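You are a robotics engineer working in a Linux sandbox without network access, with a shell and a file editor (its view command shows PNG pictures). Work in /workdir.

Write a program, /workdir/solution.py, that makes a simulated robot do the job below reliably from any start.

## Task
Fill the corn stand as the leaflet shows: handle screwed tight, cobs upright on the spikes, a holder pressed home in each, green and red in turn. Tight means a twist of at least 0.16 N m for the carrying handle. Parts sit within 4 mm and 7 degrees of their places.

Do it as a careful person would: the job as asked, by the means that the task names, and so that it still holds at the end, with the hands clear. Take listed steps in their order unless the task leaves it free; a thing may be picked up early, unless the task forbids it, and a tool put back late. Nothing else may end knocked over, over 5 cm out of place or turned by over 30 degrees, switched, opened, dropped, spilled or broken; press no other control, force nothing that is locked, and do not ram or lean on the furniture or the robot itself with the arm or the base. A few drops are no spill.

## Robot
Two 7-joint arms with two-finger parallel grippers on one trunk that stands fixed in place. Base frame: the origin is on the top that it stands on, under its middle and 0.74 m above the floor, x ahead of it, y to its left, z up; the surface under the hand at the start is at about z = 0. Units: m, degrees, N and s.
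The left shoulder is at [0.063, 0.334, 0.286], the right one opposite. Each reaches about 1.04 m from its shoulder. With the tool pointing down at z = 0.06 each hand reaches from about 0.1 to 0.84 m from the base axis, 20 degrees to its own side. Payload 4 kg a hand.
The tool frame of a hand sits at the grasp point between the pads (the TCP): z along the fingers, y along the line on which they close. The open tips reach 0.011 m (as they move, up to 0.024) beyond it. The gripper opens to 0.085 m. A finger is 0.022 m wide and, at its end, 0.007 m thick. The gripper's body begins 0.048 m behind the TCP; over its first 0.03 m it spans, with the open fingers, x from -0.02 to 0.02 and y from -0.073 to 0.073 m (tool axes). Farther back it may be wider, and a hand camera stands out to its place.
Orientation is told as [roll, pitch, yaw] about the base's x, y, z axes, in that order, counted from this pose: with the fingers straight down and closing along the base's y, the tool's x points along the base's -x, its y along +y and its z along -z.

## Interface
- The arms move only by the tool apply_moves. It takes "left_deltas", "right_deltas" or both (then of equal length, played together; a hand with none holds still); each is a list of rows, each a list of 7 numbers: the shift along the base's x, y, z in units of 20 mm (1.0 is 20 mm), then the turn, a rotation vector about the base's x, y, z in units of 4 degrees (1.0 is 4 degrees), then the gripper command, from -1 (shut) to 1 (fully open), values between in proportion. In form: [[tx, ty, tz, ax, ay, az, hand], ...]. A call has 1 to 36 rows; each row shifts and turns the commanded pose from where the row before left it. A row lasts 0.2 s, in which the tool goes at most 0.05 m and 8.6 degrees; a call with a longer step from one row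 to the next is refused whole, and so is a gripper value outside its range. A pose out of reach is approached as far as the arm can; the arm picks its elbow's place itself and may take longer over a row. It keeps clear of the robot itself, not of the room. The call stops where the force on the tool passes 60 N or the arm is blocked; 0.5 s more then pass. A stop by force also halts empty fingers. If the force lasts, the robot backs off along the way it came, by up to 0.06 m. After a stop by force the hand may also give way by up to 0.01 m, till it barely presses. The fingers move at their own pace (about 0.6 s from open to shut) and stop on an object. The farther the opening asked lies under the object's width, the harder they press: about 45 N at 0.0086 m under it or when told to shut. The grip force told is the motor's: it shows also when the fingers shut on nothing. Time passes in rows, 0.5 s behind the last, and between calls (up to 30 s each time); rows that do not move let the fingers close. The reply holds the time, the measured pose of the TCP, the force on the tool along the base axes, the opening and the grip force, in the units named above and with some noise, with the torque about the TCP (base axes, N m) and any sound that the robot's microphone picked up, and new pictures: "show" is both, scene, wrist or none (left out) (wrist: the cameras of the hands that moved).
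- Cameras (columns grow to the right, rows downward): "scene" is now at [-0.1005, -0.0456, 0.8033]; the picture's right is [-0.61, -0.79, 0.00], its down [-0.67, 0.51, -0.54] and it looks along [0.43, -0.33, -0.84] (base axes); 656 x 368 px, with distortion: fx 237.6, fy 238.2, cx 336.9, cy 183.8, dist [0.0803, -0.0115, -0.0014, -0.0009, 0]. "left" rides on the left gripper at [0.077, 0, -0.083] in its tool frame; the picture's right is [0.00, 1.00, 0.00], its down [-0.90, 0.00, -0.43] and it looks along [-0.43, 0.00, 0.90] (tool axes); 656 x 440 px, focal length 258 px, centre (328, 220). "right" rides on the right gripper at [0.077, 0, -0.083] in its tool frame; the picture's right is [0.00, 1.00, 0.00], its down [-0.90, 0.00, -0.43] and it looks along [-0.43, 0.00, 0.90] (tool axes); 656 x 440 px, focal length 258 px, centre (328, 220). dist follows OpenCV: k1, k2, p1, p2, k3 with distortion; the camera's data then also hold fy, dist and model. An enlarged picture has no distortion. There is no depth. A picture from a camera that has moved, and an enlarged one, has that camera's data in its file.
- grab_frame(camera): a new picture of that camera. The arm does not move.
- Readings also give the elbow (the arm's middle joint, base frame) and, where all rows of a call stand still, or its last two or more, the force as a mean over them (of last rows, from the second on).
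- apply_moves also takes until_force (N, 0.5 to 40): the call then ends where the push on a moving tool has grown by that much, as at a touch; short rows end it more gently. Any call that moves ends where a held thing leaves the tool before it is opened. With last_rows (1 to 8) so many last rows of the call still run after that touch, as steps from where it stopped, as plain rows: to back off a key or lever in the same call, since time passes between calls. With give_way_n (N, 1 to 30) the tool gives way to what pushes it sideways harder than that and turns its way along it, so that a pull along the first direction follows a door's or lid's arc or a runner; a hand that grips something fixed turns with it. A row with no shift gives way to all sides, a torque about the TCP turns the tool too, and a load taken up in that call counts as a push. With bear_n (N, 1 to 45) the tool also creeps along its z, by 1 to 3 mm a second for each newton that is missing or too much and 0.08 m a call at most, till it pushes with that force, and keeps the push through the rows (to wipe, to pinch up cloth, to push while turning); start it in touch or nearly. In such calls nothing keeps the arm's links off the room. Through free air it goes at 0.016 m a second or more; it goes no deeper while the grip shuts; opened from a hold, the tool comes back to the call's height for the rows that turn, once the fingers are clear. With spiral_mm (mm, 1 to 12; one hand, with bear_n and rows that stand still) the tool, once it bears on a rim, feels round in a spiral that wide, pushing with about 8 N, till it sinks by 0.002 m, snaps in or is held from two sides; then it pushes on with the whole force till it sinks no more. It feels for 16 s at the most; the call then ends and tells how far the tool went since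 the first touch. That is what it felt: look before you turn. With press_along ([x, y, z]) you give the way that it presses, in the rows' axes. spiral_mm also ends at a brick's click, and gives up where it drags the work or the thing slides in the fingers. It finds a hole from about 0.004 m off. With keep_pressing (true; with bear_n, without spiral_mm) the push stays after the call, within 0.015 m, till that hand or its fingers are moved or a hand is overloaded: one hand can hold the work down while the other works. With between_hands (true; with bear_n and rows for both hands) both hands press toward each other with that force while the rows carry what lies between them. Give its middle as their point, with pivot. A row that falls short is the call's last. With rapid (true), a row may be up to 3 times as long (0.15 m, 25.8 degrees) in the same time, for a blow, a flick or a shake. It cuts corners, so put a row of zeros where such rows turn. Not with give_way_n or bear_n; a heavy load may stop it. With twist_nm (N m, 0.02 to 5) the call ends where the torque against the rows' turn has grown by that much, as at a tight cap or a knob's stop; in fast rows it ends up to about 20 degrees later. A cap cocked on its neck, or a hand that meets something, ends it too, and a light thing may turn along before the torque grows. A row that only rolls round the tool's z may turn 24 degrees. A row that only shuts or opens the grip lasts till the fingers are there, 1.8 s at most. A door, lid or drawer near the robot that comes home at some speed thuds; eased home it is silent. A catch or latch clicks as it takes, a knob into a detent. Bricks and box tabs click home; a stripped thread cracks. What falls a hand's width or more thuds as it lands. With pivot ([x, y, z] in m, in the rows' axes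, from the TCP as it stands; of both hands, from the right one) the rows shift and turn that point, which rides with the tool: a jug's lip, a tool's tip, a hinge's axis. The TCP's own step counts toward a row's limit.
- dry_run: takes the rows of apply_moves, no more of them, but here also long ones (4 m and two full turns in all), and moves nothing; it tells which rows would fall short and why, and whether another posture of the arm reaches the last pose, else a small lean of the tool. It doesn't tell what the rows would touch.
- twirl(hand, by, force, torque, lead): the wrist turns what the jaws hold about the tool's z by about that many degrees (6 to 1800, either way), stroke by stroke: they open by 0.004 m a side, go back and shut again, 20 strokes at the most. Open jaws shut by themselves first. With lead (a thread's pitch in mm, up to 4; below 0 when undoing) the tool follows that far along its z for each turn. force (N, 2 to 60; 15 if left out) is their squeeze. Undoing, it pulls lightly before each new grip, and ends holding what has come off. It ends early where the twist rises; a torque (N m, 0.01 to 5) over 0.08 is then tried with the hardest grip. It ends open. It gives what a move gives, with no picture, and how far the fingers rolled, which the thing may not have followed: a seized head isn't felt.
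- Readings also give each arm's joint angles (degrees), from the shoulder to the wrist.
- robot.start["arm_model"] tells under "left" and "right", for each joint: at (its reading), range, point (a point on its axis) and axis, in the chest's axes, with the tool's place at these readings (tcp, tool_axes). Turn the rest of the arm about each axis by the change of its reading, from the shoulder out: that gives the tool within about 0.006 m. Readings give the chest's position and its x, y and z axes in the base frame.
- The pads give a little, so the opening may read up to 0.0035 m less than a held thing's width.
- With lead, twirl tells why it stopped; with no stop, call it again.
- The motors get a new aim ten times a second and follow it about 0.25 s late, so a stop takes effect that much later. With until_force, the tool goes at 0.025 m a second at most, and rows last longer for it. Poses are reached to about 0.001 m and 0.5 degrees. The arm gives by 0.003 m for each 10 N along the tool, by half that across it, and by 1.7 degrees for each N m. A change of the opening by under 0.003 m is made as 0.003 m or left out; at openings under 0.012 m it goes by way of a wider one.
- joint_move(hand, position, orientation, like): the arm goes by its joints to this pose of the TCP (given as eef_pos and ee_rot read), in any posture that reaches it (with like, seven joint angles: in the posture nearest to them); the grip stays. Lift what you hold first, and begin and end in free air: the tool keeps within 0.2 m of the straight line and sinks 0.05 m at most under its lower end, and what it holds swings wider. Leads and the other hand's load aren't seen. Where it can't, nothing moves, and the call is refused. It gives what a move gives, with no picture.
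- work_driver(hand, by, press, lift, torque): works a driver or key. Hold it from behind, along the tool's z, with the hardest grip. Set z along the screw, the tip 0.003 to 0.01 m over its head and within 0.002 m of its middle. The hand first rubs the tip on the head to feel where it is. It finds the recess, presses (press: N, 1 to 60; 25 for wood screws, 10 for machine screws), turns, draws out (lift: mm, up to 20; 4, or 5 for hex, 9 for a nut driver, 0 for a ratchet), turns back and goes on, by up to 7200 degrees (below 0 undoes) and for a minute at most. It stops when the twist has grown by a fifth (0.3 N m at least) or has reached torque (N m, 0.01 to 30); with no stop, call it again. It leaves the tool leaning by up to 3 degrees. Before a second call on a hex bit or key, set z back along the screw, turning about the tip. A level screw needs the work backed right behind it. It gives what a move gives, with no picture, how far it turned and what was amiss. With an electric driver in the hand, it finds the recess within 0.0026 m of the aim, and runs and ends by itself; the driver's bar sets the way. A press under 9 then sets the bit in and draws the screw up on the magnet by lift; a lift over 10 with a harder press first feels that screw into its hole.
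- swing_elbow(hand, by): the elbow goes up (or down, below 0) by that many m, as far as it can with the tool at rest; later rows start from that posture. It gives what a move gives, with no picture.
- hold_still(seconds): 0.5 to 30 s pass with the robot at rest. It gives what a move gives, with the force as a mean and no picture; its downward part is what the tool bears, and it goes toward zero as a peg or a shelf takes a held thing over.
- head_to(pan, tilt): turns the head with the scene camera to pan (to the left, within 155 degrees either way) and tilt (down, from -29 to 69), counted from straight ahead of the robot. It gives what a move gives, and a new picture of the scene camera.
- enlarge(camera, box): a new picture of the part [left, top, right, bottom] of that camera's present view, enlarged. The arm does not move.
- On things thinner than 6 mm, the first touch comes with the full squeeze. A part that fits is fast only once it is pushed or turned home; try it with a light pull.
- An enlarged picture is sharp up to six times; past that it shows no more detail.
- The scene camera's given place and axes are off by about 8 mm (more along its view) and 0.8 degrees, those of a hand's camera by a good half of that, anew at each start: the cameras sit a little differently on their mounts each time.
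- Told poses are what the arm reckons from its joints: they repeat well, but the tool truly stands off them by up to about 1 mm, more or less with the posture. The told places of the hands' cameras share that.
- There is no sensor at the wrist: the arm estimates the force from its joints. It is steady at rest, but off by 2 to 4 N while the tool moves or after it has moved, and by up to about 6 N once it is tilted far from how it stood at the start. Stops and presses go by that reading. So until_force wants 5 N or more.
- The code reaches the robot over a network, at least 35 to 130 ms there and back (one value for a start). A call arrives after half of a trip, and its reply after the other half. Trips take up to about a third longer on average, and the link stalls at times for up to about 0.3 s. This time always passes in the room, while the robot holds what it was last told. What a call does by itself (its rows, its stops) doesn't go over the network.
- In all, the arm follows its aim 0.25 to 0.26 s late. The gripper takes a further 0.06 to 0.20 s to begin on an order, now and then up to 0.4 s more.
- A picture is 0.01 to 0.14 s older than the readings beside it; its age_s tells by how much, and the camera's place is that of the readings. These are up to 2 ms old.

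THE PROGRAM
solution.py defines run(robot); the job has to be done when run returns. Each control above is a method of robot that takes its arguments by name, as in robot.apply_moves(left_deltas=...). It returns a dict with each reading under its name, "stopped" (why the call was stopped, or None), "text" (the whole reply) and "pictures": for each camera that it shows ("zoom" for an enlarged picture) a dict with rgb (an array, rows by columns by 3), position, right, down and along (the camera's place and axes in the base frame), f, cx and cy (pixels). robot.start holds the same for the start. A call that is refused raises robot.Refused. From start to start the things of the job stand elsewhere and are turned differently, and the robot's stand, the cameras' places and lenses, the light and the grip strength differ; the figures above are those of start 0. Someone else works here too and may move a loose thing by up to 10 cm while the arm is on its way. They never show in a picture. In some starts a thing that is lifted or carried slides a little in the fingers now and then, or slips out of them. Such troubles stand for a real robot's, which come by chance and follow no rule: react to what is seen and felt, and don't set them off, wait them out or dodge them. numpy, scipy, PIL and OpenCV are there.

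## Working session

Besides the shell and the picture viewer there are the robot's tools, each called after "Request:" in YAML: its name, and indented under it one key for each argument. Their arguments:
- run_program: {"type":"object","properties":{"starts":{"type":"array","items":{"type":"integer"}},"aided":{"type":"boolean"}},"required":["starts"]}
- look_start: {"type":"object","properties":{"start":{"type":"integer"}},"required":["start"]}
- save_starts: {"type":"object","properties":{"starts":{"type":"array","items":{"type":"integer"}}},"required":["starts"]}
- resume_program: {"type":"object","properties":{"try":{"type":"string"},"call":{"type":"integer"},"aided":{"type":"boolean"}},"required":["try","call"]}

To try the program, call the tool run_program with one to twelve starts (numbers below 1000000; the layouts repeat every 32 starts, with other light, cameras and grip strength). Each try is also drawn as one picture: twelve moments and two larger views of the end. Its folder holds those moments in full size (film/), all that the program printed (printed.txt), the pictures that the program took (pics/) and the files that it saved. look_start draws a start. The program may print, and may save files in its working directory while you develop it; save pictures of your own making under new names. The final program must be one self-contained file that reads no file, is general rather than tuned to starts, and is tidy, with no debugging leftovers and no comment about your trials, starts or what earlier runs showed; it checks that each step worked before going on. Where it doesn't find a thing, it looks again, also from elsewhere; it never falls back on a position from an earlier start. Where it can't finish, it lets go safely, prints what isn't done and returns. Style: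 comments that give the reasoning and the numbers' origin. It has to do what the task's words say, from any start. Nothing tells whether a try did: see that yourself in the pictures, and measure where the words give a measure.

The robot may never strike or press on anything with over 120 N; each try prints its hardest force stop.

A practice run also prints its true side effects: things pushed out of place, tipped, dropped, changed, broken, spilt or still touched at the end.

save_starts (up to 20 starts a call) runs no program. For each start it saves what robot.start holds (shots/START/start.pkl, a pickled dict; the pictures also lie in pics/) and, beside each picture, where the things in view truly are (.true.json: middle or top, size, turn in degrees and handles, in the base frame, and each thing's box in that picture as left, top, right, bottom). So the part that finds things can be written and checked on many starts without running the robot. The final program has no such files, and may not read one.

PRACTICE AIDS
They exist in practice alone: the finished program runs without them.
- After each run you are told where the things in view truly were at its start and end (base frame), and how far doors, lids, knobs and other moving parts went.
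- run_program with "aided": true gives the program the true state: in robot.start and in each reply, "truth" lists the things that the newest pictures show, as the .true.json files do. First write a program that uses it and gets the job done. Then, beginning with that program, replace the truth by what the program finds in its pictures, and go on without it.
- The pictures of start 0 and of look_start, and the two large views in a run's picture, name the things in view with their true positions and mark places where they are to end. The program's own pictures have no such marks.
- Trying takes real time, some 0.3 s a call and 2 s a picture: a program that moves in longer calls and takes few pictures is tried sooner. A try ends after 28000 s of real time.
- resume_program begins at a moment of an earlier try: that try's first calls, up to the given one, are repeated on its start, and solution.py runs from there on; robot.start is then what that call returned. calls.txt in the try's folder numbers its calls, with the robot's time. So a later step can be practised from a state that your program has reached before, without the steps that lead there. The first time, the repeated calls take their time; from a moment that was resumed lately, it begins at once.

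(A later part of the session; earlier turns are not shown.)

```bash
cd /workdir; cat src/f_job.py
```

```text
# ---------------------------------------------------------------------------------------------
# The job
# ---------------------------------------------------------------------------------------------
HANDLE_SEAT = ("handle", 0)
COB_SEATS = [("cob", spike) for spike in range(8)]
HOLDER_SEATS = [(COLOURS[spike % 2], spike) for spike in range(8)]
ALL_SEATS = [HANDLE_SEAT, *COB_SEATS, *HOLDER_SEATS]

EMPTY = 0.008       # an opening under half the width of the thinnest part
TOUCH = 9.0         # N: about twice the error of the force reading while the tool moves
TWIST = 0.26        # N m: the 0.16 asked for, with room for the error of that reading
# N, rising till a snap is heard: push fits take up to 45, but too much only slides the pads.
PUSHES = {"handle": [6], "cob": [20], "green": range(15, 46, 6), "red": range(15, 46, 6)}
# A part that is stopped higher over its place than this has missed the bore: the stud, the spike
# and the pin stand 11, 31 and 16 mm high.
MISSED = {"handle": 0.008, "cob": 0.028, "green": 0.013, "red": 0.013}


def around(thing, margin):
    """Points that frame a thing with a level margin."""
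    return np.array([thing.surface() + margin * way for way in (EX, EY, -EX, -EY)])


class Job:
    def __init__(self, robot):
        self.robot = robot
        self.arm = Arm(robot, "right")
        self.kinematics = Kinematics(robot.start)
        self.room = Room(self.kinematics.shoulder)
        self.planner = Planner(self.kinematics, self.room)
        self.camera = Camera()
        self.first_view = self.view_of(robot.start["pictures"]["right"])
        self.calibrated = False
        self.fast = set()       # the seats whose parts were made fast and then seen there
        self.held = None        # the part in the fingers, in the tool frame
        self.origin = None      # that part as it was before it was taken
        self.grasp = None       # and the stop at which it was
        self.unloaded = 0.0     # what the upward force read in free air before the last descent

    # ---- Moving ------------------------------------------------------------------------------
    def check_hold(self, stopped=None):
        if self.held and ("left the tool" in (stopped or "") or self.arm.opening < EMPTY):
            kind, self.held = self.held.kind, None
            raise Trouble(f"the {kind} part slipped out of the fingers")

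    def check_arrival(self, stopped, within=0.004):
        self.check_hold(stopped)
        if stopped or norm(difference(self.arm.aim, self.arm.pose)[0]) > within:
            self.arm.aim = self.arm.pose
            raise Trouble(stopped or "the arm fell short")

    def is_over(self, stop, rise=RISE):
        """Whether only a small correction is left to the pose over a stop."""
        shift, _ = difference(self.arm.aim, shifted(stop.pose, rise * UP))
        return norm(shift) < 0.02 and np.abs(stop.posture - self.arm.joints).max() < 20

    def swing(self, start, posture, goal=None):
        """Go from one posture to the next by the joints; goal is the exact pose, if needed."""
        goal = self.kinematics.forward(posture)[0] if goal is None else goal
        try:
            self.check_arrival(self.arm.swing(goal, posture), 0.02)
        except self.robot.Refused:
            # It may refuse to pass the straight wrist. That stretch is narrowed down to a line.
            if np.abs(posture - start).max() < 12:
                self.check_arrival(self.arm.line(goal, 0.015), 0.02)
            else:
                self.swing(start, (start + posture) / 2)
                self.swing((start + posture) / 2, posture, goal)

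    def travel(self, stop, rise=RISE):
        """Go to the pose over a stop."""
        goal, start = shifted(stop.pose, rise * UP), self.arm.joints
        if self.is_over(stop, rise):
            return self.check_arrival(self.arm.line(goal))
        for posture in self.planner.route(start, stop.posture, self.arm.opening, self.held)[:-1]:
            self.swing(start, posture)
            start = posture
        self.swing(start, stop.posture, goal)
        self.check_arrival(None)

    def lower(self, goal):
        """Go down to a pose, slowly at the end; gives how far over it a touch ended the move."""
        def touches():
            # The force reading can jump in free air, but hardly twice at one height or thrice.
            return len(stops) > 2 or len(stops) == 2 and stops[0] - stops[1] < 0.003

        stops, self.unloaded = [], self.arm.force[2]
        for pose, step in ((shifted(goal, 0.02 * UP), 0.005), (goal, 0.002)):
            while pose[2, 3] < self.arm.aim[2, 3] and not touches():
                stopped = self.arm.line(pose, step, until_force=TOUCH)
                self.check_hold(stopped)
                if stopped:
                    stops.append(self.arm.pose[2, 3])
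        return self.arm.pose[2, 3] - goal[2, 3]

    def rise(self, height=RISE):
        self.check_arrival(self.arm.line(shifted(self.arm.aim, height * UP), 0.012), 0.02)

    def press(self, forces):
        """Push straight down with these forces, then ease off till the hand barely presses."""
        for force in forces:
            if not self.arm.snapped:
                self.arm.rows(STILL, STILL, 6, bear_n=force, press_along=[0, 0, -1])
        for _ in range(5):
            load = self.arm.force[2] - self.unloaded
            if load < 6:
                break
            # The arm gives by 0.15 to 0.3 mm for each newton, so this never turns into a pull.
            self.arm.rows(0.00015 * load * UP, STILL, 2)
        self.arm.aim = self.arm.pose

    def let_go(self, opening):
        self.held = None
        self.arm.grip(opening)
        self.rise()

    def park_left_arm(self):
        """Fold the left arm over its own base, above everything on the top and out of the way."""
        left = Arm(self.robot, "left")
        base = self.kinematics.shoulder * [1, -1, 0]
        rotation, position = left.aim[:3, :3], left.aim[:3, 3]
        swung = turn(UP, 20 - bearing(position - base)) @ rotation
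        for goal in (make_pose(rotation, at_height(position, 0.38)),
                     make_pose(swung, at_height(base + 0.36 * heading(20), 0.38))):
            if left.line(goal, 0.045) or norm(difference(goal, left.pose)[0]) > 0.05:
                raise Trouble("the left arm is not out of the way")

    # ---- Looking -----------------------------------------------------------------------------
    def view_of(self, picture):
        return View(self.camera, picture, self.arm.pose, self.arm.opening)

    def look(self, points=None):
        """A picture of the hand camera: whole, or enlarged to these points."""
        if points is None:
            return self.view_of(self.robot.grab_frame(camera="right")["pictures"]["right"])
        # The camera rides on the tool, so any earlier view tells where in the picture a point is.
        first = self.first_view
        pixels = first.project(transform(first.tool @ np.linalg.inv(self.arm.pose),
                                         points.reshape(-1, 3)))
        box = np.clip([pixels.min(axis=0) - 12, pixels.max(axis=0) + 12], 0, first.size[::-1])
        reply = self.robot.enlarge(camera="right", box=box.astype(int).ravel().tolist())
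        return self.view_of(reply["pictures"]["zoom"])

    def survey(self):
        """Pictures of the whole top from an arc over it; each repeat is from other places."""
        self.arm.grip(FULLY_OPEN)
        repeat = self.planner.failures
        sides = np.array([50, 20, -10, -40, -65, -90]) + 11 * (repeat % 2)
        radius = (0.46, 0.46, 0.54, 0.36)[repeat % 4]
        places = list(zip(sides, itertools.cycle((10, 25))))
        views = []
        for side, lean in places[::1 if self.arm.joints[0] > -20 else -1]:
            rotation = leaning(side, lean)
            eye = at_height(self.kinematics.shoulder + radius * heading(side), 0.5)
            place = Stop(make_pose(rotation, eye - rotation @ CAMERA_AT), FULLY_OPEN, 0.0)
            stop = self.planner.choose([place], self.room.obstacles(), HANGING, 0.0)
            if stop:
                self.travel(stop, 0.0)
                views.append(self.look())
        return views

    def map_room(self):
        """Find everything anew. The first time, the camera has to be calibrated for it."""
        views = self.survey()
        if not self.calibrated:
            self.camera.balance(views)
            self.room.map_furniture(views)
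            self.room.loose = [self.room.waiting_handle()]      # it stands high enough to be hit
            self.calibrate_camera(views)
        self.room.map_furniture(views)
        self.inspect_stand()
        self.room.loose = []
        for kind in SHAPES:
            self.map_parts(views, kind)

    def map_parts(self, views, kind):
        """Map as many loose parts of a kind as there are empty seats for them."""
        count = sum(seat[0] == kind and seat not in self.room.filled for seat in ALL_SEATS)
        candidates = self.room.find(views, kind)[:count + 3] if count else []
        while count and candidates:
            part = candidates.pop(0)
            if part.match < SURE or kind == "handle" and not part.upright:
                part = self.examine(part)
            if seen(part) and self.room.admits(views, part, self.room.loose):
                self.room.add(part)
                count -= 1

    def calibrate_camera(self, survey):
        """View the stand from all round; near views tell the camera's place, far ones its turn."""
        stand, close = self.room.stand, []
        outward = bearing(stand.middle - self.kinematics.shoulder)
        for side, slant, nearest in ((-110, 15, 0.26), (-50, -10, 0.26), (0, 20, 0.38),
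                                     (50, -10, 0.26), (110, 15, 0.26)):
            sides = outward + side + np.array([0, -15, 15])
            stops = (self.planner.viewpoint(stand.middle, self.arm.joints, None, sides, slant,
                                            nearest + more) for more in (0.0, 0.05, 0.1, 0.15))
            stop = next(filter(None, stops), None)
            if stop:
                self.travel(stop, 0.0)
                close.append(self.look(stand.surface()))
        farthest = max(needed(close, "view of the stand"), key=lambda view: view.eye[2])
        local = fit([farthest], stand, 0.03, shifts=(EX, EY, UP))
        yaw = wrap(bearing(self.room.align_stand(farthest, local).pose[:3, 0]), 45)
        stand = replace(stand, pose=make_pose(turn(UP, yaw), stand.middle))
        # The second round finds the spikes that the first one took for hidden by the fingers.
        for _ in range(2):
            self.camera.mount, stand, miss = calibrate(
                close + self.room.showing(survey, stand.middle), stand)
            for view in close + survey:
                view.forget()
        if miss > 0.0008:
            self.camera.mount = np.eye(4)
            raise Trouble("the views of the stand disagree")
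        self.room.slabs["stand"], self.calibrated = stand, True

    def inspect_stand(self):
        """Measure the stand from straight above; gives that view."""
        for _ in range(3):
            stand = self.room.stand
            stop = self.planner.viewpoint(stand.middle, self.arm.joints, self.held)
            self.travel(needed(stop, "view of the stand"), 0.0)
            view = self.look(around(stand, 0.015))
            if self.room.measure_stand(view):
                return view
            self.room.place_slab([self.look()], "stand")
        raise Trouble("the stand doesn't show")

    def review(self, *seats, within=0.003):
        """Look whether seats are filled, and map them so; gives the empty ones."""
        others = [seat for seat in self.room.filled if seat not in seats]
        self.room.filled = others + list(seats)     # till that is known, the arm keeps off them
        view = self.inspect_stand()
        empty = [seat for seat in seats if not self.room.shows_filled(view, seat, within)]
        self.room.filled = others + [seat for seat in seats if seat not in empty]
        return empty

    def look_again(self, part):
        """Measure a loose part from just over it."""
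        view = self.look(around(part, 0.02))
        if part.kind == "handle" and part.upright:
            # Its knob has the block's colour from here, so this view only tells that it is there.
            found = replace(part, match=fit([view], part, 0.002).match)
        elif part.examined:
            found = best_fit([view], [part], 0.004)
        else:
            found = best_fit([view], part.either_way(), 0.009)
        if not part.examined and (found.match < SURE or self.planner.failures > 1):
            found = self.examine(part)
        if not seen(found):
            raise Trouble(f"the {part.kind} part is not where it was seen")
        self.room.loose[self.room.loose.index(part)] = found
        return found

    def measure_held(self, hanging=False):
        """See how the part sits in the fingers.

        It can slide and swivel only along the pads; hanging from them untouched, it can only sink.
        """
        part = self.held.moved(self.arm.pose)
        view = self.look(around(part, 0.012))
        across = view.tool[:3, 1]
        # One view hardly tells distance, so it is fitted along one line only. A long part that was
        # taken upright slides along its axis; the others are seen nearly from their tops.
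        slide = unit(np.cross(across, part.middle - view.eye))
        if self.origin.upright and part.kind not in COLOURS:
            slide = part.axis
        pads = transform(view.tool, (tip_reach(view.opening) - 0.015) * UP)
        found = fit([view], part, 0.009, [slide], [] if hanging else [across], pivot=pads)
        # Unless it has slid, where it was gripped tells its place better than this one view does.
        moved = part.nose - found.nose
        if seen(found) and (moved[2] if hanging else norm(moved)) > 0.002:
            self.held = found.moved(np.linalg.inv(view.tool))

    def stand_in_place(self):
        """Whether the stand shows where it is mapped, as far as it can be seen from here."""
        pairs = self.room.landmarks(self.look(around(self.room.stand, 0.03)))
        return np.sum(norm(pairs[:, 0] - pairs[:, 1]) < 0.0025) > len(pairs) / 2

    def examine(self, part):
        """Measure a doubtful part in enlarged pictures from three sides; it may be propped up."""
        views = []
        for way in (0, 120, 240):
            # To the picture's left and right, neither its edge nor the fingers cut the part off.
            stop = self.planner.viewpoint(part.middle - 0.09 * heading(way), self.arm.joints, None,
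                                          way + np.array([-120, -90, -60, 60, 90, 120]))
            if stop:
                self.travel(stop, 0.0)
                views.append(self.look(around(part, 0.03)))
        views = self.room.showing(views, part.middle)
        if len(views) < 2:
            return replace(part, examined=True)
        guesses = [part]
        if part.kind != "handle":
            guesses += self.room.guesses(views[0], views[0].project(part.belly), part.kind)
        return replace(best_fit(views, guesses, 0.012, propped=True), examined=True)

    # ---- Handling ----------------------------------------------------------------------------
    def take_hold(self, grasp):
        self.arm.jaws = grasp.opening
        self.travel(grasp)
        if self.lower(grasp.pose) > 0.002:
            raise Trouble("the hand met something on its way down")
        self.arm.grip(0.0)
        if self.arm.opening < EMPTY:
            raise Trouble("the fingers shut on nothing")

    def seize(self, part, plan):
        """Grip a part as plan says for it; gives the part as it was seen last, and the grasp."""
        grasp = needed(plan(part), "grasp")
        for _ in range(3):
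            self.arm.grip(grasp.opening)
            self.travel(grasp)
            part = self.look_again(part)
            grasp = plan(part)
            if not grasp:
                raise Rethink(f"the {part.kind} part can't be taken as planned")
            if self.is_over(grasp):
                break
        self.take_hold(grasp)
        return part, grasp

    def pick(self, part, plan):
        part, self.grasp = self.seize(part, plan)
        held = part.moved(np.linalg.inv(self.arm.pose))
        if abs(held.axis[1]) < END_TO_END:
            flat = np.array([1, 0, 1])      # the pads have centred it and turned it square to them
            held = replace(held, foot=held.foot * flat, axis=unit(held.axis * flat))
        self.origin, self.held = part, held
        self.room.loose.remove(part)
        self.rise()

    def put_down(self, stop):
        self.travel(stop)
        self.lower(stop.pose)
        self.let_go(stop.opening)

    def plan_shifting(self, part):
        return self.planner.shifting(part, self.arm.joints)

    def shift(self, part):
        """Put a part on a free spot: upright if it can stand there, else lying."""
        def plan_upright(part):
            return self.planner.take(part, spot, self.arm.joints)

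        spot = needed(self.room.free_spots(part), "free spot")[0]
        if part.kind not in COLOURS and plan_upright(part):
            self.pick(part, plan_upright)
            self.carry_over(spot)
            self.measure_held(self.origin.upright)
            self.put_down(self.carry_over(spot))
            self.room.loose.append(resting(part.kind, spot, 0.0))
        else:
            self.pick(part, self.plan_shifting)
            stop = self.planner.lay_down(self.origin, self.grasp, self.arm.joints)
            self.put_down(needed(stop, "free spot"))
            laid = self.origin.moved(stop.pose @ np.linalg.inv(self.grasp.pose))
            direction = None if laid.upright else bearing(laid.axis)
            self.room.loose.append(resting(part.kind, laid.belly, 0.0, direction))

    def fetch(self, seat):
        """Take up the handiest part for a seat, by way of a free spot where that is safer."""
        def plan(part):
            if part.upright or kind != "handle":
                return self.planner.take(part, self.room.seated(seat).foot, self.arm.joints)

        def cheapest(parts, plan):
            return min(((cost_of(plan(part)), part) for part in parts), key=lambda pair: pair[0])

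        kind, least = seat[0], self.planner.difficulty(seat)
        for shifts in range(4):
            parts = needed([part for part in self.room.loose if part.kind == kind], kind + " part")
            direct, part = cheapest(parts, plan)
            if direct <= least + DETOUR or shifts and direct < np.inf or shifts == 3:
                break
            detour, other = cheapest(parts, self.plan_shifting)
            if direct == detour == np.inf:      # all are hemmed in, so a neighbour has to go
                neighbours = needed(self.room.neighbours(parts), "grasp")
                _, other = cheapest(neighbours, self.plan_shifting)
            elif direct <= least + DETOUR + detour:
                break
            self.shift(other)
        self.pick(part, plan)
        self.check_width(kind)

    def check_width(self, kind):
        if abs(self.arm.opening - WIDTH[kind]) > 0.004:
            raise Trouble(f"the {kind} part sits askew in the fingers")

    def carry_over(self, foot):
        """Bring the held part upright over a place; gives the hand's stop for setting it there."""
        stop = self.planner.set_down(self.held, foot, self.arm.joints, self.room.obstacles())
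        self.travel(needed(stop, "way to set the part down"))
        return stop

    def insert(self, seat):
        """Carry the held part over its seat and lower it into the mouth; gives the hand's stop."""
        def go_over():
            return self.carry_over(self.room.seated(seat).foot)

        kind = seat[0]
        for attempt in range(3):
            stop = go_over()
            if attempt or not self.stand_in_place():
                self.inspect_stand()
                stop = go_over()
            # A cob that was taken from above finds its spike without this, from 5 mm off.
            hanging = not attempt and kind not in COLOURS and self.origin.upright
            if not (hanging and kind == "cob"):
                self.measure_held(hanging)
                stop = go_over()
            if self.lower(stop.pose) < MISSED[kind]:
                self.held = None
                return stop
            self.rise(stop.pose[2, 3] + RISE - self.arm.aim[2, 3])
        raise Trouble(f"the {kind} part doesn't go into its seat")

    def screw_tight(self):
        """Turn the handle till the twist is there. Its thread is about four turns long."""
        for _ in range(5):
            self.arm.reading = self.robot.twirl(hand="right", by=720, force=30, torque=TWIST,
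                                                lead=THREAD_PITCH_MM)
            self.arm.aim, self.arm.jaws = self.arm.pose, self.arm.opening
            if "torque asked" in self.arm.reading["text"]:
                return
            if self.arm.opening < EMPTY:
                break
        raise Trouble("the handle doesn't get tight")

    # ---- The steps ---------------------------------------------------------------------------
    def fill(self, seat):
        """Bring a part of the right kind into a seat, make it fast, and see that it is there."""
        kind, again = seat[0], seat in self.room.filled
        self.fast.discard(seat)
        self.arm.snapped = False
        if again:
            # An attempt that was broken off has left the part there, but maybe 12 mm proud.
            self.room.filled.remove(seat)
            part = self.room.seated(seat).moved(shifted(np.eye(4), 0.006 * UP))
            stop = self.planner.choose(seating_grasps(part), self.room.obstacles(), self.arm.joints)
            self.arm.grip(needed(stop, "grasp").opening)
            self.take_hold(stop)
            self.check_width(kind)
        else:
            for part in list(self.room.loose):
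                if self.planner.hems_in(seat, part):
                    self.shift(part)
            self.fetch(seat)
            stop = self.insert(seat)
        self.press(PUSHES[kind])
        if kind == "handle":
            self.screw_tight()
        self.let_go(stop.opening)
        if kind in COLOURS and not (self.arm.snapped or again):
            raise Trouble(f"the {kind} holder didn't snap home")
        if self.review(seat):
            raise Trouble(f"the {kind} part doesn't show in its seat")
        self.fast.add(seat)

    def free_holders(self):
        """Work loose the holders that are stuck in the block, which a plain lift would take along.

        Each little lift draws the pin out by 2 or 3 mm, till the holder falls over.
        """
        def plan(part):
            # The block may shift under the holder, so the fingers open wide.
            grasps = [grasp._replace(opening=0.04) for grasp in seating_grasps(part)]
            return part.upright and self.planner.choose(grasps, self.room.obstacles(part),
                                                        self.arm.joints)

        for part in list(filter(self.room.is_stuck, self.room.loose)):
            home = part.foot
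            for _ in range(10):
                part, grasp = self.seize(part, plan)
                self.arm.line(shifted(self.arm.aim, at_height(home - part.foot, 0.004)), 0.001)
                self.arm.rows(STILL, STILL, 8)
                self.let_go(grasp.opening)

    def back_off(self):
        """Get the hand clear and empty; what it still holds goes back where it was taken."""
        if not self.held:
            self.arm.grip(max(self.arm.jaws, min(self.arm.opening + 0.008, FULLY_OPEN)))
        self.arm.line(shifted(self.arm.aim, np.clip(0.3 - self.arm.aim[2, 3], 0, RISE) * UP), 0.012)
        if self.held and self.arm.opening > EMPTY:
            upright = self.origin.upright and self.planner.set_down(
                self.held, self.origin.foot, self.arm.joints, self.room.obstacles(self.origin))
            self.put_down(upright or self.grasp)
        self.held = None

    def persist(self, step, *seats):
        """Do a step; after any trouble, back off, look anew from other places and try again."""
        disturbed = False
        for self.planner.failures in range(10):
            try:
                if disturbed:
                    self.back_off()
                    if self.calibrated:
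                        self.review(*seats, within=0.006)   # a part that stands proud shows aside
                if disturbed or not self.calibrated:
                    self.map_room()
                return step(*seats)
            except (Trouble, self.robot.Refused) as trouble:
                print("Trouble:", trouble)
                disturbed = not isinstance(trouble, Rethink)
        raise Trouble("a step has failed ten times")

    def work(self):
        self.park_left_arm()
        self.persist(self.fill, HANDLE_SEAT)
        self.persist(self.free_holders)     # now, since one that falls among cobs is out of reach
        for seats in (COB_SEATS, HOLDER_SEATS):
            for seat in self.planner.order(seats):
                self.persist(self.fill, seat)
        # A holder that shows in its place vouches for the cob under it.
        for seat in self.review(HANDLE_SEAT, *HOLDER_SEATS):
            self.persist(self.fill, seat)

    def give_up(self):
        """End with the hand empty and clear; a part that can't go back is set down where it is."""
        with suppress(Trouble, self.robot.Refused):
            self.back_off()
        with suppress(Trouble, self.robot.Refused):
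            if self.held:
                self.lower(shifted(self.arm.aim, -self.held.moved(self.arm.aim).lowest * UP))
                self.let_go(min(self.arm.opening + 0.01, FULLY_OPEN))


def run(robot):
    job = Job(robot)
    try:
        job.work()
        print("Done: the handle is tight, and all cobs and holders show in their places.")
    except (Trouble, robot.Refused) as trouble:
        job.give_up()
        missing = [kind if kind == "handle" else f"{kind} part on spike {spike + 1}"
                   for kind, spike in ALL_SEATS if (kind, spike) not in job.fast]
        print(f"Stopped, as {trouble}. Not done:", ", ".join(missing) or "the last check")
```

```bash
cd /workdir; cat src/d_room.py; ps aux | grep t_plan | head
```

```text
# ---------------------------------------------------------------------------------------------
# What stands where
# ---------------------------------------------------------------------------------------------
# The least match by which a thing counts as seen: about half of what the real one gives.
LEAST_MATCH = {"handle": 0.42, "cob": 0.38, "green": 0.45, "red": 0.45,
               "stand": 0.15, "tray": 0.35, "block": 0.5}
FAINT, SURE = 0.3, 0.65     # from afar, a part that matches between these needs a closer look
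TOP_MARK = {"handle": BELLY["handle"], "cob": COB_HEIGHT}       # heights of the knob and the core
IN_SEAT = 0.25      # at a seat, a part matches by 0.4 even in glare, and an empty seat by 0.1


def blur(image, width):
    return cv2.GaussianBlur(image, (0, 0), width / CELL)


def peaks(image, least):
    """The ground points at which an image of the ground has a peak, the highest first."""
    found = (image == cv2.dilate(image, np.ones((11, 11)))) & (image > least)
    return GROUND[found][np.argsort(-image[found])]


def seen(thing):
    return thing.match > LEAST_MATCH[thing.kind]


class Room:
    """The map. A seat on the stand is named (kind of part, number of the spike)."""

    def __init__(self, shoulder):
        # The robot's own columns, with the berth that the arm gives them: two arms and the head.
        self.columns = [prism(shoulder, 0.34, 0.06), prism(shoulder * [1, -1, 1], 0.8, 0.1),
                        prism((-0.08, 0.0), 0.9, 0.08)]
        self.shoulder = shoulder
        self.scenery = list(self.columns)
        self.bare = None        # how far round each point of the ground there is nothing but wood
        self.far_end = None     # the x of the leaflet's foot, beyond which the view is poor
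        self.slabs = {}
        self.loose = []
        self.filled = []

    @property
    def stand(self):
        return self.slabs["stand"]

    def seated(self, seat):
        """The part as it is to end in a seat."""
        kind, spike = seat
        if kind == "handle":
            return Part(kind, at_height(self.stand.middle, HUB_TOP), UP)
        foot = transform(self.stand.pose, SPIKE_RING * heading(45.0 * spike))
        return Part(kind, at_height(foot, PLATE_TOP + (kind != "cob") * COB_HEIGHT), UP)

    def waiting_handle(self):
        return Part("handle", transform(self.slabs["block"].pose, BLOCK_PEG), UP)

    def locate(self, view, pixel, height):
        """The point that a pixel shows if it is so high over the floor there, and that floor."""
        floors = [slab.prisms()[0] for slab in self.slabs.values()]
        floors += [self.seated(seat).prism() for seat in self.filled
                   if seat[0] == "cob" and height < BELLY["red"]]   # a holder may lie on a cob
        floor = max([piece.height for piece in floors
                     if footprint_distance(piece, view.on_level(pixel, piece.height + height)) < 0],
                    default=0.0)
        return view.on_level(pixel, floor + height), floor

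    def furniture(self):
        return [piece for slab in self.slabs.values() for piece in slab.prisms()]

    def obstacles(self, part=None, filled=None):
        """All but this part as prisms, with these seats filled (or those that are by now)."""
        prisms = self.furniture()
        if "stand" in self.slabs:
            prisms += [prism(self.seated(("cob", k)).foot, SPIKE_TOP, 0.005) for k in range(8)]
            prisms += [self.seated(seat).prism() for seat in filled or self.filled]
        prisms += [other.prism() for other in self.loose if other is not part]
        return np.array(self.scenery + prisms)

    def showing(self, views, point):
        """The views in which neither the hand nor the scenery hides a point."""
        def shows(view):
            if np.isnan(sample(view.colour, view.project(point)[None, None])).any():
                return False
            return prism_distance(self.scenery, np.linspace(point, view.eye, 60)).min() > -0.012
        return [view for view in views if shows(view)]

    def map_scenery(self, views):
        """Find the walls ahead and on the right, where the wood ends, and the leaflets."""
        self.bare = CELL * ndimage.distance_transform_edt(mosaic(views, "timber", GROUND) > 0.2)
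        x, y, _ = GROUND[(self.bare > 0.04) & (GROUND[..., 0] > 0.15)].T
        ahead, right = x[y < 0].max(initial=0) + 0.03, y.min(initial=0) - 0.03
        # The leaflet's foot is a long edge across the top, with the paper on its far side.
        form = FORMS["leaflet"]
        width = 2 * form.half[1]
        strip = cv2.blur(mosaic(views, "leaflet", GROUND), (round(width / CELL), 15))
        guesses = [Slab("leaflet", make_pose(np.eye(3), foot))
                   for foot in peaks(np.roll(strip, -8, axis=0) - np.roll(strip, 8, axis=0), 0.1)
                   if 0.3 < foot[0] < ahead - 0.1 and right + width / 2 < foot[1] < -width / 2]
        leaflet = best_fit(views, needed(guesses[:10], "leaflet"), 0.06)
        self.far_end = leaflet.middle[0]
        back = leaflet.middle + 0.2 * leaflet.pose[:3, 0]
        # Another job's leaflet stands in line with it, where the wood to its left ends.
        left = y[np.abs(x - leaflet.middle[0] - 0.08) < CELL].max(initial=right) + 0.03
        self.scenery = [
            *self.columns,
            prism((ahead + 1, 0.0), 2.0, half=(1.0, 3.0)),
            prism((0.0, right - 1), 2.0, half=(3.0, 1.0)),
            prism(back, form.height + 0.02, 0.005, (0.2, width / 2), bearing(leaflet.pose[:3, 0]),
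                  form.slant),
            prism((back[0], left + 1), form.height + 0.02, 0.0, (0.2, 1.0), 0.0, form.slant)]

    def place_slab(self, views, kind):
        """Search all the top that the arm works on for the stand or the tray."""
        look = mosaic(views, kind, GROUND + FORMS[kind].height * UP)
        patches = (blur(look, 0.05) - 0.7 * blur(look, 0.12)) * (norm(GROUND - self.shoulder) < 0.8)
        spots = [spot for spot in peaks(patches, 0.02) if self.showing(views, spot)][:3]
        rotations = [turn(UP, yaw) for yaw in range(0, 180, 30)]
        if kind == "stand":     # its round rim tells no turn
            rotations = [self.stand.pose[:3, :3] if kind in self.slabs else np.eye(3)]
        fits = [best_fit(self.showing(views, spot),
                         [Slab(kind, make_pose(rotation, spot)) for rotation in rotations], 0.04)
                for spot in spots]
        self.slabs[kind] = max(needed(list(filter(seen, fits)), kind), key=lambda slab: slab.match)

    def place_block(self, views):
        """Find the block by the pattern of its holes; its outline tells which way round it is."""
        guesses = [guess for view in views for guess in hole_patterns(view)
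                   if self.showing([view], guess.middle)]
        fits = [fit(self.showing(views, guess.middle), guess, 0.006, finest=0.001)
                for guess in guesses]
        scores = {block: block.match + guess.match for block, guess in zip(fits, guesses)
                  if seen(block)}
        block = max(needed(scores, "block"), key=scores.get)
        steps = np.arange(-0.006, 0.006, 0.0005)
        poses = [block.pose @ make_pose(turn(UP, yaw), (x, y, 0.0))
                 for yaw, x, y in itertools.product(np.arange(-2, 2.1, 0.5), steps, steps)]
        darkness = mosaic(self.showing(views, block.middle) or views, "dark",
                          np.array([transform(pose, BLOCK_HOLES) for pose in poses]))
        self.slabs["block"] = replace(block, pose=poses[np.argmax(darkness.sum(axis=1))])

    def map_furniture(self, views):
        self.map_scenery(views)
        self.place_slab(views, "stand")
        self.place_slab(views, "tray")
        self.place_block(views)

    def add(self, part):
        """Map a loose part. Walls are mapped on the near side, but can't be nearer than it is."""
        self.loose.append(part)
        gaps = prism_distance(self.scenery, part.surface()).min(axis=1)
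        self.scenery = [piece._replace(radius=piece.radius + min(gap, 0.0))
                        for piece, gap in zip(self.scenery, gaps)]

    def neighbours(self, parts):
        """The other loose parts that are within a hand's half width of these."""
        return [other for other in self.loose if other not in parts
                and any(norm(other.belly - part.belly) < 0.08 for part in parts)]

    def free_spots(self, part=None):
        """Bare places for a part, the roomiest at a handy reach first."""
        spots = GROUND[::8, ::8].reshape(-1, 3)
        space = np.minimum(footprint_distance(self.obstacles(part), spots).min(axis=0),
                           self.bare[::8, ::8].ravel())
        # The floor behind the arms and a board beyond the tray are of wood too.
        space[(spots[:, 0] < self.shoulder[0] + 0.03) | (spots[:, 0] > self.far_end)] = 0
        space[spots[:, 1] > max(slab.middle[1] for slab in self.slabs.values()) + 0.1] = 0
        reach = norm((spots - self.shoulder)[:, :2])
        order = np.argsort(ramp(space, 0.1, 0.0) + 2 * np.abs(reach - 0.42))
        return [spots[k] for k in order if space[k] > 0.04]

    def topmost(self):
        """For each spike, the kind of thing that tops it."""
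        return {**dict.fromkeys(range(8), "spike"),
                **{spike: kind for kind, spike in self.filled if kind != "handle"}}

    def align_stand(self, view, stand):
        """Turn the stand till its spikes, or what tops them, agree with a view."""
        angles = np.arange(0.0, 360.0, 0.25)
        ring = transform(stand.pose, SPIKE_RING * heading(angles))[None]

        def trace(kind):
            if kind == "spike":
                band = ring + unit(ring - stand.middle) * np.arange(-4, 5)[:, None, None] * 0.0005
                return np.tanh(3 * glint(view, band + SPIKE_TOP * UP).max(axis=0))
            part = resting(kind, stand.middle, self.seated((kind, 0)).foot[2])
            return contrast(view, part, np.pad(ring[0] - stand.middle, ((0, 0), (0, 3))), 0.002)

        kinds = self.topmost()
        traces = {kind: trace(kind) for kind in set(kinds.values())}
        score = sum(np.roll(traces[kinds[spike]], -spike * len(angles) // 8) for spike in kinds)
        # Of turns that look alike, the smallest keeps the spikes' numbers.
        best = np.argmax(score - np.abs(wrap(angles)) / 45)
        return replace(stand, pose=stand.pose @ make_pose(turn(UP, angles[best]), np.zeros(3)))

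    def landmarks(self, view):
        """Where the spikes, or what tops them, are mapped and where they show: (count, 2, 3)."""
        pairs = []
        for spike, kind in self.topmost().items():
            if kind == "spike":
                tip = at_height(self.seated(("cob", spike)).foot, SPIKE_TOP)
                pairs += [(tip, point) for point in spike_tip(view, tip)]
            else:
                part = self.seated((kind, spike))
                found = fit([view], part, 0.006)
                pairs += [(part.foot, found.foot)] * int(found.match > IN_SEAT)
        return np.reshape(pairs, (-1, 2, 3))

    def measure_stand(self, view):
        """Map the stand by a view from above: roughly by its rim, then by its landmarks.

        Gives whether most of these then agree.
        """
        before = self.stand
        self.slabs["stand"] = self.align_stand(view, fit([view], before, 0.012))
        mapped, shown = np.moveaxis(self.landmarks(view), 1, 0)

        def motion(x):
            return turn_about(self.stand.middle, turn(UP, x[2]), [x[0], x[1], 0.0])

        if len(mapped) >= 5:
            x = least_squares(lambda x: (transform(motion(x), mapped) - shown).ravel() / 0.0005,
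                              np.zeros(3), loss="soft_l1", x_scale="jac").x
            if np.sum(norm(transform(motion(x), mapped) - shown) < 0.002) >= 5:
                self.slabs["stand"] = self.stand.moved(motion(x))
                return True
        self.slabs["stand"] = before
        return False

    def shows_filled(self, view, seat, within):
        """Whether a view from above shows a seat's part so near to its place."""
        wanted = self.seated(seat)
        found = fit([view], wanted, 0.006)
        return found.match > IN_SEAT and norm(found.foot - wanted.foot) < within

    def is_stuck(self, part):
        """Whether a holder stands beside the block's holes, so with its pin in the wood."""
        holes = transform(self.slabs["block"].pose, BLOCK_HOLES)
        return (part.kind in COLOURS and part.upright and self.slabs["block"].covers(part.foot)
                and norm((holes - part.foot)[:, :2]).min() > 0.003)     # the holes' radius

    def admits(self, views, part, others=()):
        """Whether a part can be real: of its own colour, and neither print nor another's edge."""
        if part.kind == "handle" and mosaic(views, "knob", part.belly[None, None]) < 0.2:
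            return False
        return (prism_distance(self.scenery, part.points()).min() > -0.015
                and all(norm(part.middle - other.middle) > 1.4 * part.radius for other in others))

    def find(self, views, kind):
        """All that may be a part of a kind and isn't on the map, the best match first."""
        if kind != "handle":
            return self.follow_hints(views, kind, [True] * (kind == "cob") + [False])
        waiting = self.waiting_handle()
        handle = fit(self.showing(views, waiting.foot) or views, waiting, 0.004)
        if seen(handle):
            return [handle]
        guesses = [guess for guess in ranked(lying_handles(views, self.scenery))
                   if prism_distance(self.furniture(), guess.points()).min() > -0.005]
        lying = [best_fit(self.showing(views, guess.middle) or views, [guess], 0.012)
                 for guess in guesses[:6]]
        return ranked(ranked(part for part in lying if self.admits(views, part))[:2]
                      + self.follow_hints(views, kind, [True]))

    def follow_hints(self, views, kind, passes):
        """Fit parts where they may show; each pass goes by their tops (true) or their bellies."""
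        known, found = [*map(self.seated, self.filled), *self.loose], []
        for by_top, view in itertools.product(passes, views):
            for pixel in hints(view, kind, by_top):
                taken = [part.surface() for part in known + found if part.kind == kind]
                if sample(np.float32(view.mask(taken, 3)), pixel[None, None]).item() != 0:
                    continue
                guesses = self.guesses(view, pixel, kind, by_top)
                showing = self.showing(views, guesses[0].belly)
                if view in showing:
                    part = best_fit(showing, guesses, 0.012)
                    if part.match > FAINT and self.admits(showing, part, known + found):
                        found.append(part)
        return ranked(found)

    def guesses(self, view, pixel, kind, by_top=False):
        """The ways in which a part may rest where a pixel shows its belly, or its top."""
        standing = resting(kind, *self.locate(view, pixel, (TOP_MARK if by_top else BELLY)[kind]))
        if by_top:
            return [standing]
        place = self.locate(view, pixel, standing.radius)
        lying = [resting(kind, *place, way) for way in range(0, 360, 30)]
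        if kind in COLOURS and not self.slabs["block"].covers(standing.foot):
            return lying        # a holder stands only with its pin in the block
        return lying + [standing]


def hints(view, kind, by_top):
    """The pixels that may show the belly of a part, or the knob or core of one that stands."""
    def look(name, width):
        return blur(np.nan_to_num(sample(view.looks[name], pixels)), width)

    radius = SHAPES[kind][0][0]
    rise = (TOP_MARK[kind] if by_top else radius) * UP
    pixels = view.project(GROUND + rise)
    if kind == "handle":
        spots = peaks(look("pale", 0.03) - look("pale", 0.009), 0.12)
    elif by_top:
        spots = peaks((look("pale", 0.006) - look("pale", 0.011)) * look("cob", 0.01) ** 2, 0.01)
    else:
        spots = peaks(look(kind, 0.7 * radius), 0.3)
    return view.project(spots + rise)


def lying_handles(views, scenery):
    """For each way of lying, the handle where the views best show a shaft that ends in a knob."""
    @lru_cache(maxsize=None)
    def layer(look, level):
        points = GROUND + level * CELL * UP
        free = prism_distance(scenery, points).min(axis=0).reshape(GROUND.shape[:2]) > 0
        return blur(mosaic(views, look, points) * free, 0.006 if look == "knob" else 0.002)

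    def shown(look, point):
        x, y, z = np.round(point / CELL).astype(int)
        return np.roll(layer(look, z), (-x, -y), axis=(0, 1))

    floors = np.arange(0.0, 0.035, 0.008)       # an end that juts over an edge rises above it
    for under_foot, under_knob, way in itertools.product(floors, floors[:4], range(0, 360, 5)):
        part = resting("handle", np.zeros(3), under_foot, way)
        part = replace(part, axis=unit(part.belly + (under_knob - under_foot) * UP - part.foot))
        shaft = [shown("shaft", part.foot + up * part.axis) for up in np.linspace(0.02, 0.1, 6)]
        score = (shown("knob", part.belly) * np.prod(shaft, axis=0) ** 0.5).ravel()
        place = GROUND.reshape(-1, 3)[score.argmax()]
        yield Part("handle", part.foot + place, part.axis, score.max())


def hole_patterns(view):
    """The block where a view shows its holes best, once for each way round."""
    def best(yaw):
        cells = np.round(BLOCK_HOLES @ turn(UP, yaw).T / CELL).astype(int)
        score = sum(np.roll(specks, -cell[:2], axis=(0, 1)) for cell in cells).ravel()
        pose = make_pose(turn(UP, yaw), GROUND.reshape(-1, 3)[score.argmax()])
        return Slab("block", pose, score.max())

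    pixels = view.project(GROUND + FORMS["block"].height * UP)
    dark = np.nan_to_num(sample(view.looks["dark"], pixels))
    specks = np.clip(dark - cv2.medianBlur(dark, 5), -0.2, 0.2)
    # Print has darker specks than the holes are, but no calm wood round them.
    specks = np.minimum(blur(specks, 0.002), 0.08) - blur(np.abs(specks), 0.012)
    block = ranked(map(best, range(0, 360, 2)))[0]
    centre = transform(block.pose, BLOCK_HOLES.mean(axis=0))
    return [block, block.moved(turn_about(centre, turn(UP, 180), np.zeros(3)))]


def glint(view, points):
    """How much each point of a grid shines out of its surroundings, as a spike's flat tip does."""
    size = 0.0008 * view.scale(points.mean(axis=(0, 1)))
    near, wide = (cv2.GaussianBlur(view.colour[..., 1], (0, 0), k * size) for k in (0.8, 2.0))
    return np.nan_to_num(sample(np.log(near / wide), view.project(points)))


def spike_tip(view, near):
    """A list of the spike's tip that shows within 5 mm of a point, empty if none does."""
    points = near + np.moveaxis(np.mgrid[-50:51, -50:51, 0:1], 0, -1)[:, :, 0] * 0.0001
    shine = glint(view, points)
    if shine.max() < 0.1:
        return []
    weights = np.maximum(shine - 0.7 * shine.max(), 0)
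    return [np.average(points.reshape(-1, 3), axis=0, weights=weights.ravel())]


def calibrate(views, stand):
    """Find the camera's mount, with the stand's place, from where several views show the spikes.

    Gives the mount, the stand and the typical miss that is left (m).
    """
    tips = SPIKE_RING * heading(np.arange(8) * 45.0) + SPIKE_TOP * UP
    hub = FORMS["stand"].height * UP
    sightings = []
    for view in views:
        # The rim takes up most of a view's error, which leaves each tip close to its place.
        local = fit([view], stand, 0.03, shifts=(EX, EY, UP))
        found = [(transform(local.pose, hub), hub)] * int(seen(local))
        for tip in tips if view.scale(stand.middle) > 1000 else ():
            found += [(point, tip) for point in spike_tip(view, transform(local.pose, tip))]
        sightings += [(view.told, unit(point - view.eye) @ view.pose[:3, :3], target)
                      for point, target in found]
    if len(sightings) < 24:
        raise Trouble("the spikes don't show")
    told, rays, targets = map(np.array, zip(*sightings))

    def unpack(x):
        return (make_pose(cv2.Rodrigues(x[3:6])[0], x[:3]),
                stand.pose @ make_pose(turn(UP, x[8]), [x[6], x[7], 0.0]))

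    def misses(x):
        mount, pose = unpack(x)
        eyes = told @ mount
        return np.cross(transform(pose, targets) - eyes[:, :3, 3],
                        np.einsum("nij,nj->ni", eyes[:, :3, :3], rays))

    # A sighting is good to 0.4 pixels; the mount is said to be off by some 5 mm (more along the
    # view) and half a degree.
    error = 0.0015 * norm(told[:, :3, 3] - stand.middle)[:, None]
    spread = np.array([0.005, 0.005, 0.01, 0.008, 0.008, 0.008])
    x = least_squares(lambda x: np.append(misses(x) / error, x[:6] / spread), np.zeros(9),
                      loss="soft_l1", x_scale="jac").x
    mount, pose = unpack(x)
    return mount, replace(stand, pose=pose), np.median(norm(misses(x)))


agent     3417  0.0  0.0   4320  2660 ?        S    22:04   0:00 grep t_plan
```

```bash
cd /workdir; cat dev/t_plan.py; cat dev/x_inj.py; cat dev/wrap.py; cat mk.sh; cat dev/sub.py
```

```text
import sys; sys.path.insert(0,'/workdir/dev')
from rl import *
from multiprocessing import Pool
import types
K=Kinematics(pickle.load(open('/workdir/shots/0/start.pkl','rb')))
def room(l):
    R=Room(K.shoulder); R.scenery=[Prism(*(p if len(p)==10 else np.insert(p,8,np.inf))) for p in l['scenery']]; R.filled=list(l['filled']); R.far_end=.52; R.slabs={k:Slab(k,p) for k,p in l['slabs'].items()}; R.loose=[Part(**p) for p in l['loose']]; R.bare=np.ones(GROUND.shape[:2]); return R
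D={}
for d in sorted(glob.glob('/workdir/runs/0[23]*/log.pkl')):
    try: D[int(d.split('start')[1].split('/')[0])%32]=room(next(l for l in pickle.load(open(d,'rb')) if l['tag']=='look_again' and len(l['loose'])==17))
    except Exception: pass
class FArm:
    def __init__(s): s.joints=np.array([0,4,0,85,0,81,0.]); s.aim=s.pose=K.forward(s.joints)[0]; s.opening=s.jaws=.085; s.force=np.zeros(3)
    def grip(s,o): s.jaws=o; s.opening=o if o else max(s.opening-.016,.0156)
    def line(s,g,*a,**k):
        q=K.continued(s.joints,g)
        if q is not None: s.joints=q
        s.aim=s.pose=g
    def rows(s,*a,**k): pass
class F(Job):
    def __init__(s,R):
        s.room=R; s.kinematics=K; s.planner=Planner(K,R); s.arm=FArm(); s.held=None; s.o=[]; s.C=[]; s.fast=set(); s.flips=0
    def travel(s,stop,rise=RISE):
        g=shifted(stop.pose,rise*UP)
        if not s.is_over(stop,rise):
            r=[s.arm.joints]+list(s.planner.route(s.arm.joints,stop.posture,s.arm.opening,s.held)); P=np.vstack([np.linspace(a,b,20) for a,b in zip(r,r[1:])]); T=np.array([K.forward(q)[0][:3,3] for q in P]); flip=r[0][5]*r[-1][5]<0; s.flips+=flip
            if s.held: s.C.append((s.held.kind in COLOURS,flip,norm(np.diff(T,axis=0)).sum(),T[:,2].max(),T[:,2].mean(),np.abs(np.diff(P,axis=0)).max(1).sum(),s.grasp.cost,stop.cost))
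        s.arm.joints=stop.posture; s.arm.aim=s.arm.pose=g
    def look_again(s,p): return p
    def stand_in_place(s): return True
    def measure_held(s,*a): pass
    def screw_tight(s,*a): pass
    def check_width(s,*a): pass
    def review(s,*seats): s.room.filled+=[x for x in seats if x not in s.room.filled]; s.inspect_stand(); return []
    def inspect_stand(s): s.travel(needed(s.planner.viewpoint(s.room.stand.middle,s.arm.joints,s.held),'view'),0.)
    def lower(s,g): s.arm.line(g); return 0
    def shift(s,p): s.o.append('shift'); Job.shift(s,p)
    def press(s,*a): s.arm.snapped=True
    def park_left_arm(s): pass
    def persist(s,step,*a):
        try: a and s.fill(*a)
        except Trouble as e:
            s.o.append('!!%s %s!!'%(a,e)); s.held=None
            if a and a[0] not in s.room.filled: s.room.filled.append(a[0])
def one(k):
    J=F(D[k]); t=time.time(); J.work(); return k,J.o,J.C,J.flips,time.time()-t
if __name__=='__main__':
    R=Pool(2).map(one,[int(a) for a in sys.argv[1:]] or sorted(D),1); C=np.array(sum((r[2] for r in R),[]))
    print(len(R),'layouts; shifts',sum(r[1].count('shift') for r in R),'flips',sum(r[3] for r in R),'cpu',np.mean([r[4] for r in R]).round(),[(r[0],o) for r in R for o in r[1] if o!='shift'])
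    print('holder flip length top meanz deg graspcost seatcost')
    for h in (0,1): print((C[:,0]==h).sum(),C[C[:,0]==h].mean(0).round(3),np.percentile(C[C[:,0]==h],90,axis=0).round(3))
import os
_rng=np.random.default_rng(int(os.getcwd().split('start')[-1])); _mode=[None]; _cnt={}
def _drop(J,v):
    A=J.arm; _log('INJECT',_mode[0],J.held.moved(A.pose)); print('inject',_mode[0],J.held.kind); _mode[0]=None
    A.jaws=A.opening+.005; A.line(shifted(A.aim,v+1e-5),max(norm(v)/3,1e-3)); A.line(shifted(A.aim,.03*UP),.012); A.grip(0.); J.check_hold('left the tool')
_p=Job.pick; _r=Job.rise; _s=Job.swing; _l=Job.lower
def pick(J,part,plan):
    k=part.kind; _cnt[k]=_cnt.get(k,0)+1; p=(.6 if _cnt[k]==1 else 0) if k=='handle' else .25
    _mode[0]=_rng.choice(['lift','travel','seat'],p=[.35,.55,.1]) if _rng.random()<p else None
    return _p(J,part,plan)
def rise(J,h=RISE):
    if J.held and _mode[0]=='lift': _r(J,_rng.uniform(.02,.08)); _drop(J,.02*UP+.003*heading(_rng.uniform(0,360)))
    return _r(J,h)
def swing(J,a,b,goal=None):
    if J.held and _mode[0]=='travel':
        f=_rng.uniform(.1,.9); _s(J,a,a+f*(b-a)); F=J.kinematics.forward
        _drop(J,.02*unit(F(a+(f+.02)*(b-a))[0][:3,3]-F(a+f*(b-a))[0][:3,3]))
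    return _s(J,a,b,goal)
def lower(J,goal):
    if J.held and _mode[0]=='seat': J.arm.line(shifted(goal,_rng.uniform(.03,.08)*UP),.005); _drop(J,0*UP)
    return _l(J,goal)
Job.pick,Job.rise,Job.swing,Job.lower=pick,rise,swing,lower


# ======================= development wrapper =======================
import pickle, sys, time, traceback, copy
np.set_printoptions(precision=4, suppress=True, linewidth=200)
_run = run
_L = []; _M = []; _F = []; _D = [0]; _J = []
def _fmt(x):
    if isinstance(x, Part): return '%s(%s %s m%.2f)' % (x.kind, (x.foot*1000).round(1), x.axis.round(3), x.match)
    if isinstance(x, Slab): return '%s(%s %.1f m%.2f)' % (x.kind, (x.middle[:2]*1000).round(1), bearing(x.pose[:3, 0]), x.match)
    if isinstance(x, Stop): return 'Stop(%s z%s cam%.0f op%.0f c%.1f)' % ((x.pose[:3, 3]*1000).round(1), x.pose[:3, 2].round(2), bearing(x.pose[:3, 0]), x.opening*1000, x.cost)
    if isinstance(x, View): return 'view'
    if callable(x): return getattr(x, '__name__', '?')
    if isinstance(x, np.ndarray): return str((x[:3, 3]*1000).round(1)) if x.shape == (4, 4) else str(x) if x.size < 8 else '[..]'
    if isinstance(x, float): return '%.4f' % x
    if isinstance(x, list): return '[%d]' % len(x)
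    return str(x)
def _log(*a):
    _F[0].write('%6.0f %s%s\n' % (_J[0].arm.reading.get('t', 0) if _J else 0, ' '*_D[0], ' '.join(map(_fmt, a)))); _F[0].flush()
def _trace(name):
    f = getattr(Job, name)
    def g(self, *a, **k):
        big = name in _BIG
        if big: _log('>'+name, *a)
        _D[0] += 1
        try: r = f(self, *a, **k)
        except Exception as e:
            _D[0] -= 1; _log('!'+name, repr(e)[:200]); raise
        _D[0] -= 1
        arm = self.arm; extra = []
        if name in ('lower', 'press', 'rise', 'screw_tight'): extra = ['at', arm.pose, 'F', arm.force.round(0), 'op %.1f' % (arm.opening*1000)]
        if name in ('measure_held', 'pick'): extra = ['held', self.held]
        if name in ('inspect_stand', 'calibrate_camera'): extra = [self.room.stand]
        if name == 'calibrate_camera': extra += [self.camera.mount]
        _log(name, *(() if big else a), '->', r, *extra)
        if name == 'map_room':
            for x in [*self.room.slabs.values(), *self.room.loose]: _log('     ', x)
        return r
    g.__name__ = name
    setattr(Job, name, g)
_BIG = ('fill', 'shift', 'insert', 'map_room', 'back_off', 'pick', 'fetch')
for _n in (*_BIG, 'lower', 'press', 'rise', 'calibrate_camera', 'inspect_stand', 'review', 'look_again', 'measure_held', 'locate_seat', 'screw_tight', 'put_down', 'travel', 'stand_in_place', 'examine', 'seize', 'free_holders'):
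    if hasattr(Job, _n): _trace(_n)
_fit = fit
def fit(views, thing, *a, **k):
    r = _fit(views, thing, *a, **k); c = sys._getframe(1).f_code.co_name
    if hasattr(Job, c): _log('fit', c, r, 'd', ((r.middle-thing.middle)*1000).round(1))
    return r
class _Robot:
    def __init__(s, r): s.r = r; s.n = 0
    def __getattr__(s, k):
        f = getattr(s.r, k)
        if k in ('start', 'Refused'): return f
        def g(*a, **kw):
            s.n += 1
            if k == 'joint_move':
                A = _J[0].arm; q0 = A.joints; t0 = A.reading['t']; like = np.array(kw['like'])
                try: r = f(*a, **kw)
                except Exception:
                    s.n -= 1; _M.append((q0, like, None, 0, 0)); _log('JM refused', q0.round(0), like.round(0)); raise
                q1 = np.array(r['right_joint angles']); e = norm(np.array(r['right_eef_pos'])-kw['position']); _M.append((q0, like, q1, r['t']-t0, e))
                if np.abs(q1-like).max() > 12 or e > .003: _log('JM odd', q0.round(0), like.round(0), q1.round(0), 'dt %.1f e %.1f' % (r['t']-t0, e*1000))
            else: r = f(*a, **kw)
            if r.get('stopped') and 'as much as' not in r['stopped']: _log('STOP', k, r['stopped'][:150])
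            snd = [l for l in r['text'].splitlines() if 'sound' in l.lower() or 'heard' in l.lower()]
            if snd: _log('SOUND', snd[0], kw.get('bear_n', ''))
            if k == 'twirl' or 'spiral_mm' in kw: _log(k, ' | '.join(r['text'].splitlines()[-4:]))
            if k in ('grab_frame', 'enlarge'):
                J = _J[0]; fr = sys._getframe(1); st = []
                while fr: st.append(fr.f_code.co_name); fr = fr.f_back
                tag = [x for x in st if x != 'g'][1]
                _L.append(dict(tag=tag, call=s.n, tool=J.arm.pose, opening=J.arm.opening, truth=r.get('truth'), mount=J.camera.mount, gains=J.camera.gains,
                               held=J.held and vars(J.held), filled=list(J.room.filled), slabs={k: v.pose for k, v in J.room.slabs.items()}, loose=[vars(p) for p in J.room.loose], scenery=list(np.array(J.room.scenery)), joints=J.arm.joints))
                _log('PIC', s.n, tag)
            return r
        return g
_init = Job.__init__
def _i(self, robot): _init(self, robot); _J[:] = [self]
Job.__init__ = _i
def run(robot):
    _F[:] = [open('log.txt', 'w')]; t = time.process_time()
    try: _run(_Robot(robot))
    except Exception: traceback.print_exc(limit=-3, file=sys.stdout)
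    pickle.dump(_L, open('log.pkl', 'wb')); pickle.dump(_M, open('jm.pkl', 'wb'))
    print('t %.0f cpu %.0f pics %d' % (_J[0].arm.reading['t'], time.process_time()-t, len(_L)))
#!/bin/bash
cd /workdir; cat src/[a-f]_*.py dev/wrap.py "$@" > solution.py; python -c "import solution"
def sub(f,*pairs):
    f='/workdir/src/'+f if '/' not in f else f
    s=open(f).read()
    for a,b in pairs:
        if isinstance(a,tuple):
            i=s.index(a[0]); j=s.index(a[1],i) if a[1] else len(s); s=s[:i]+b+s[j:]
        else:
            assert s.count(a)==1,(s.count(a),a)
            s=s.replace(a,b)
    open(f,'w').write(s)
```

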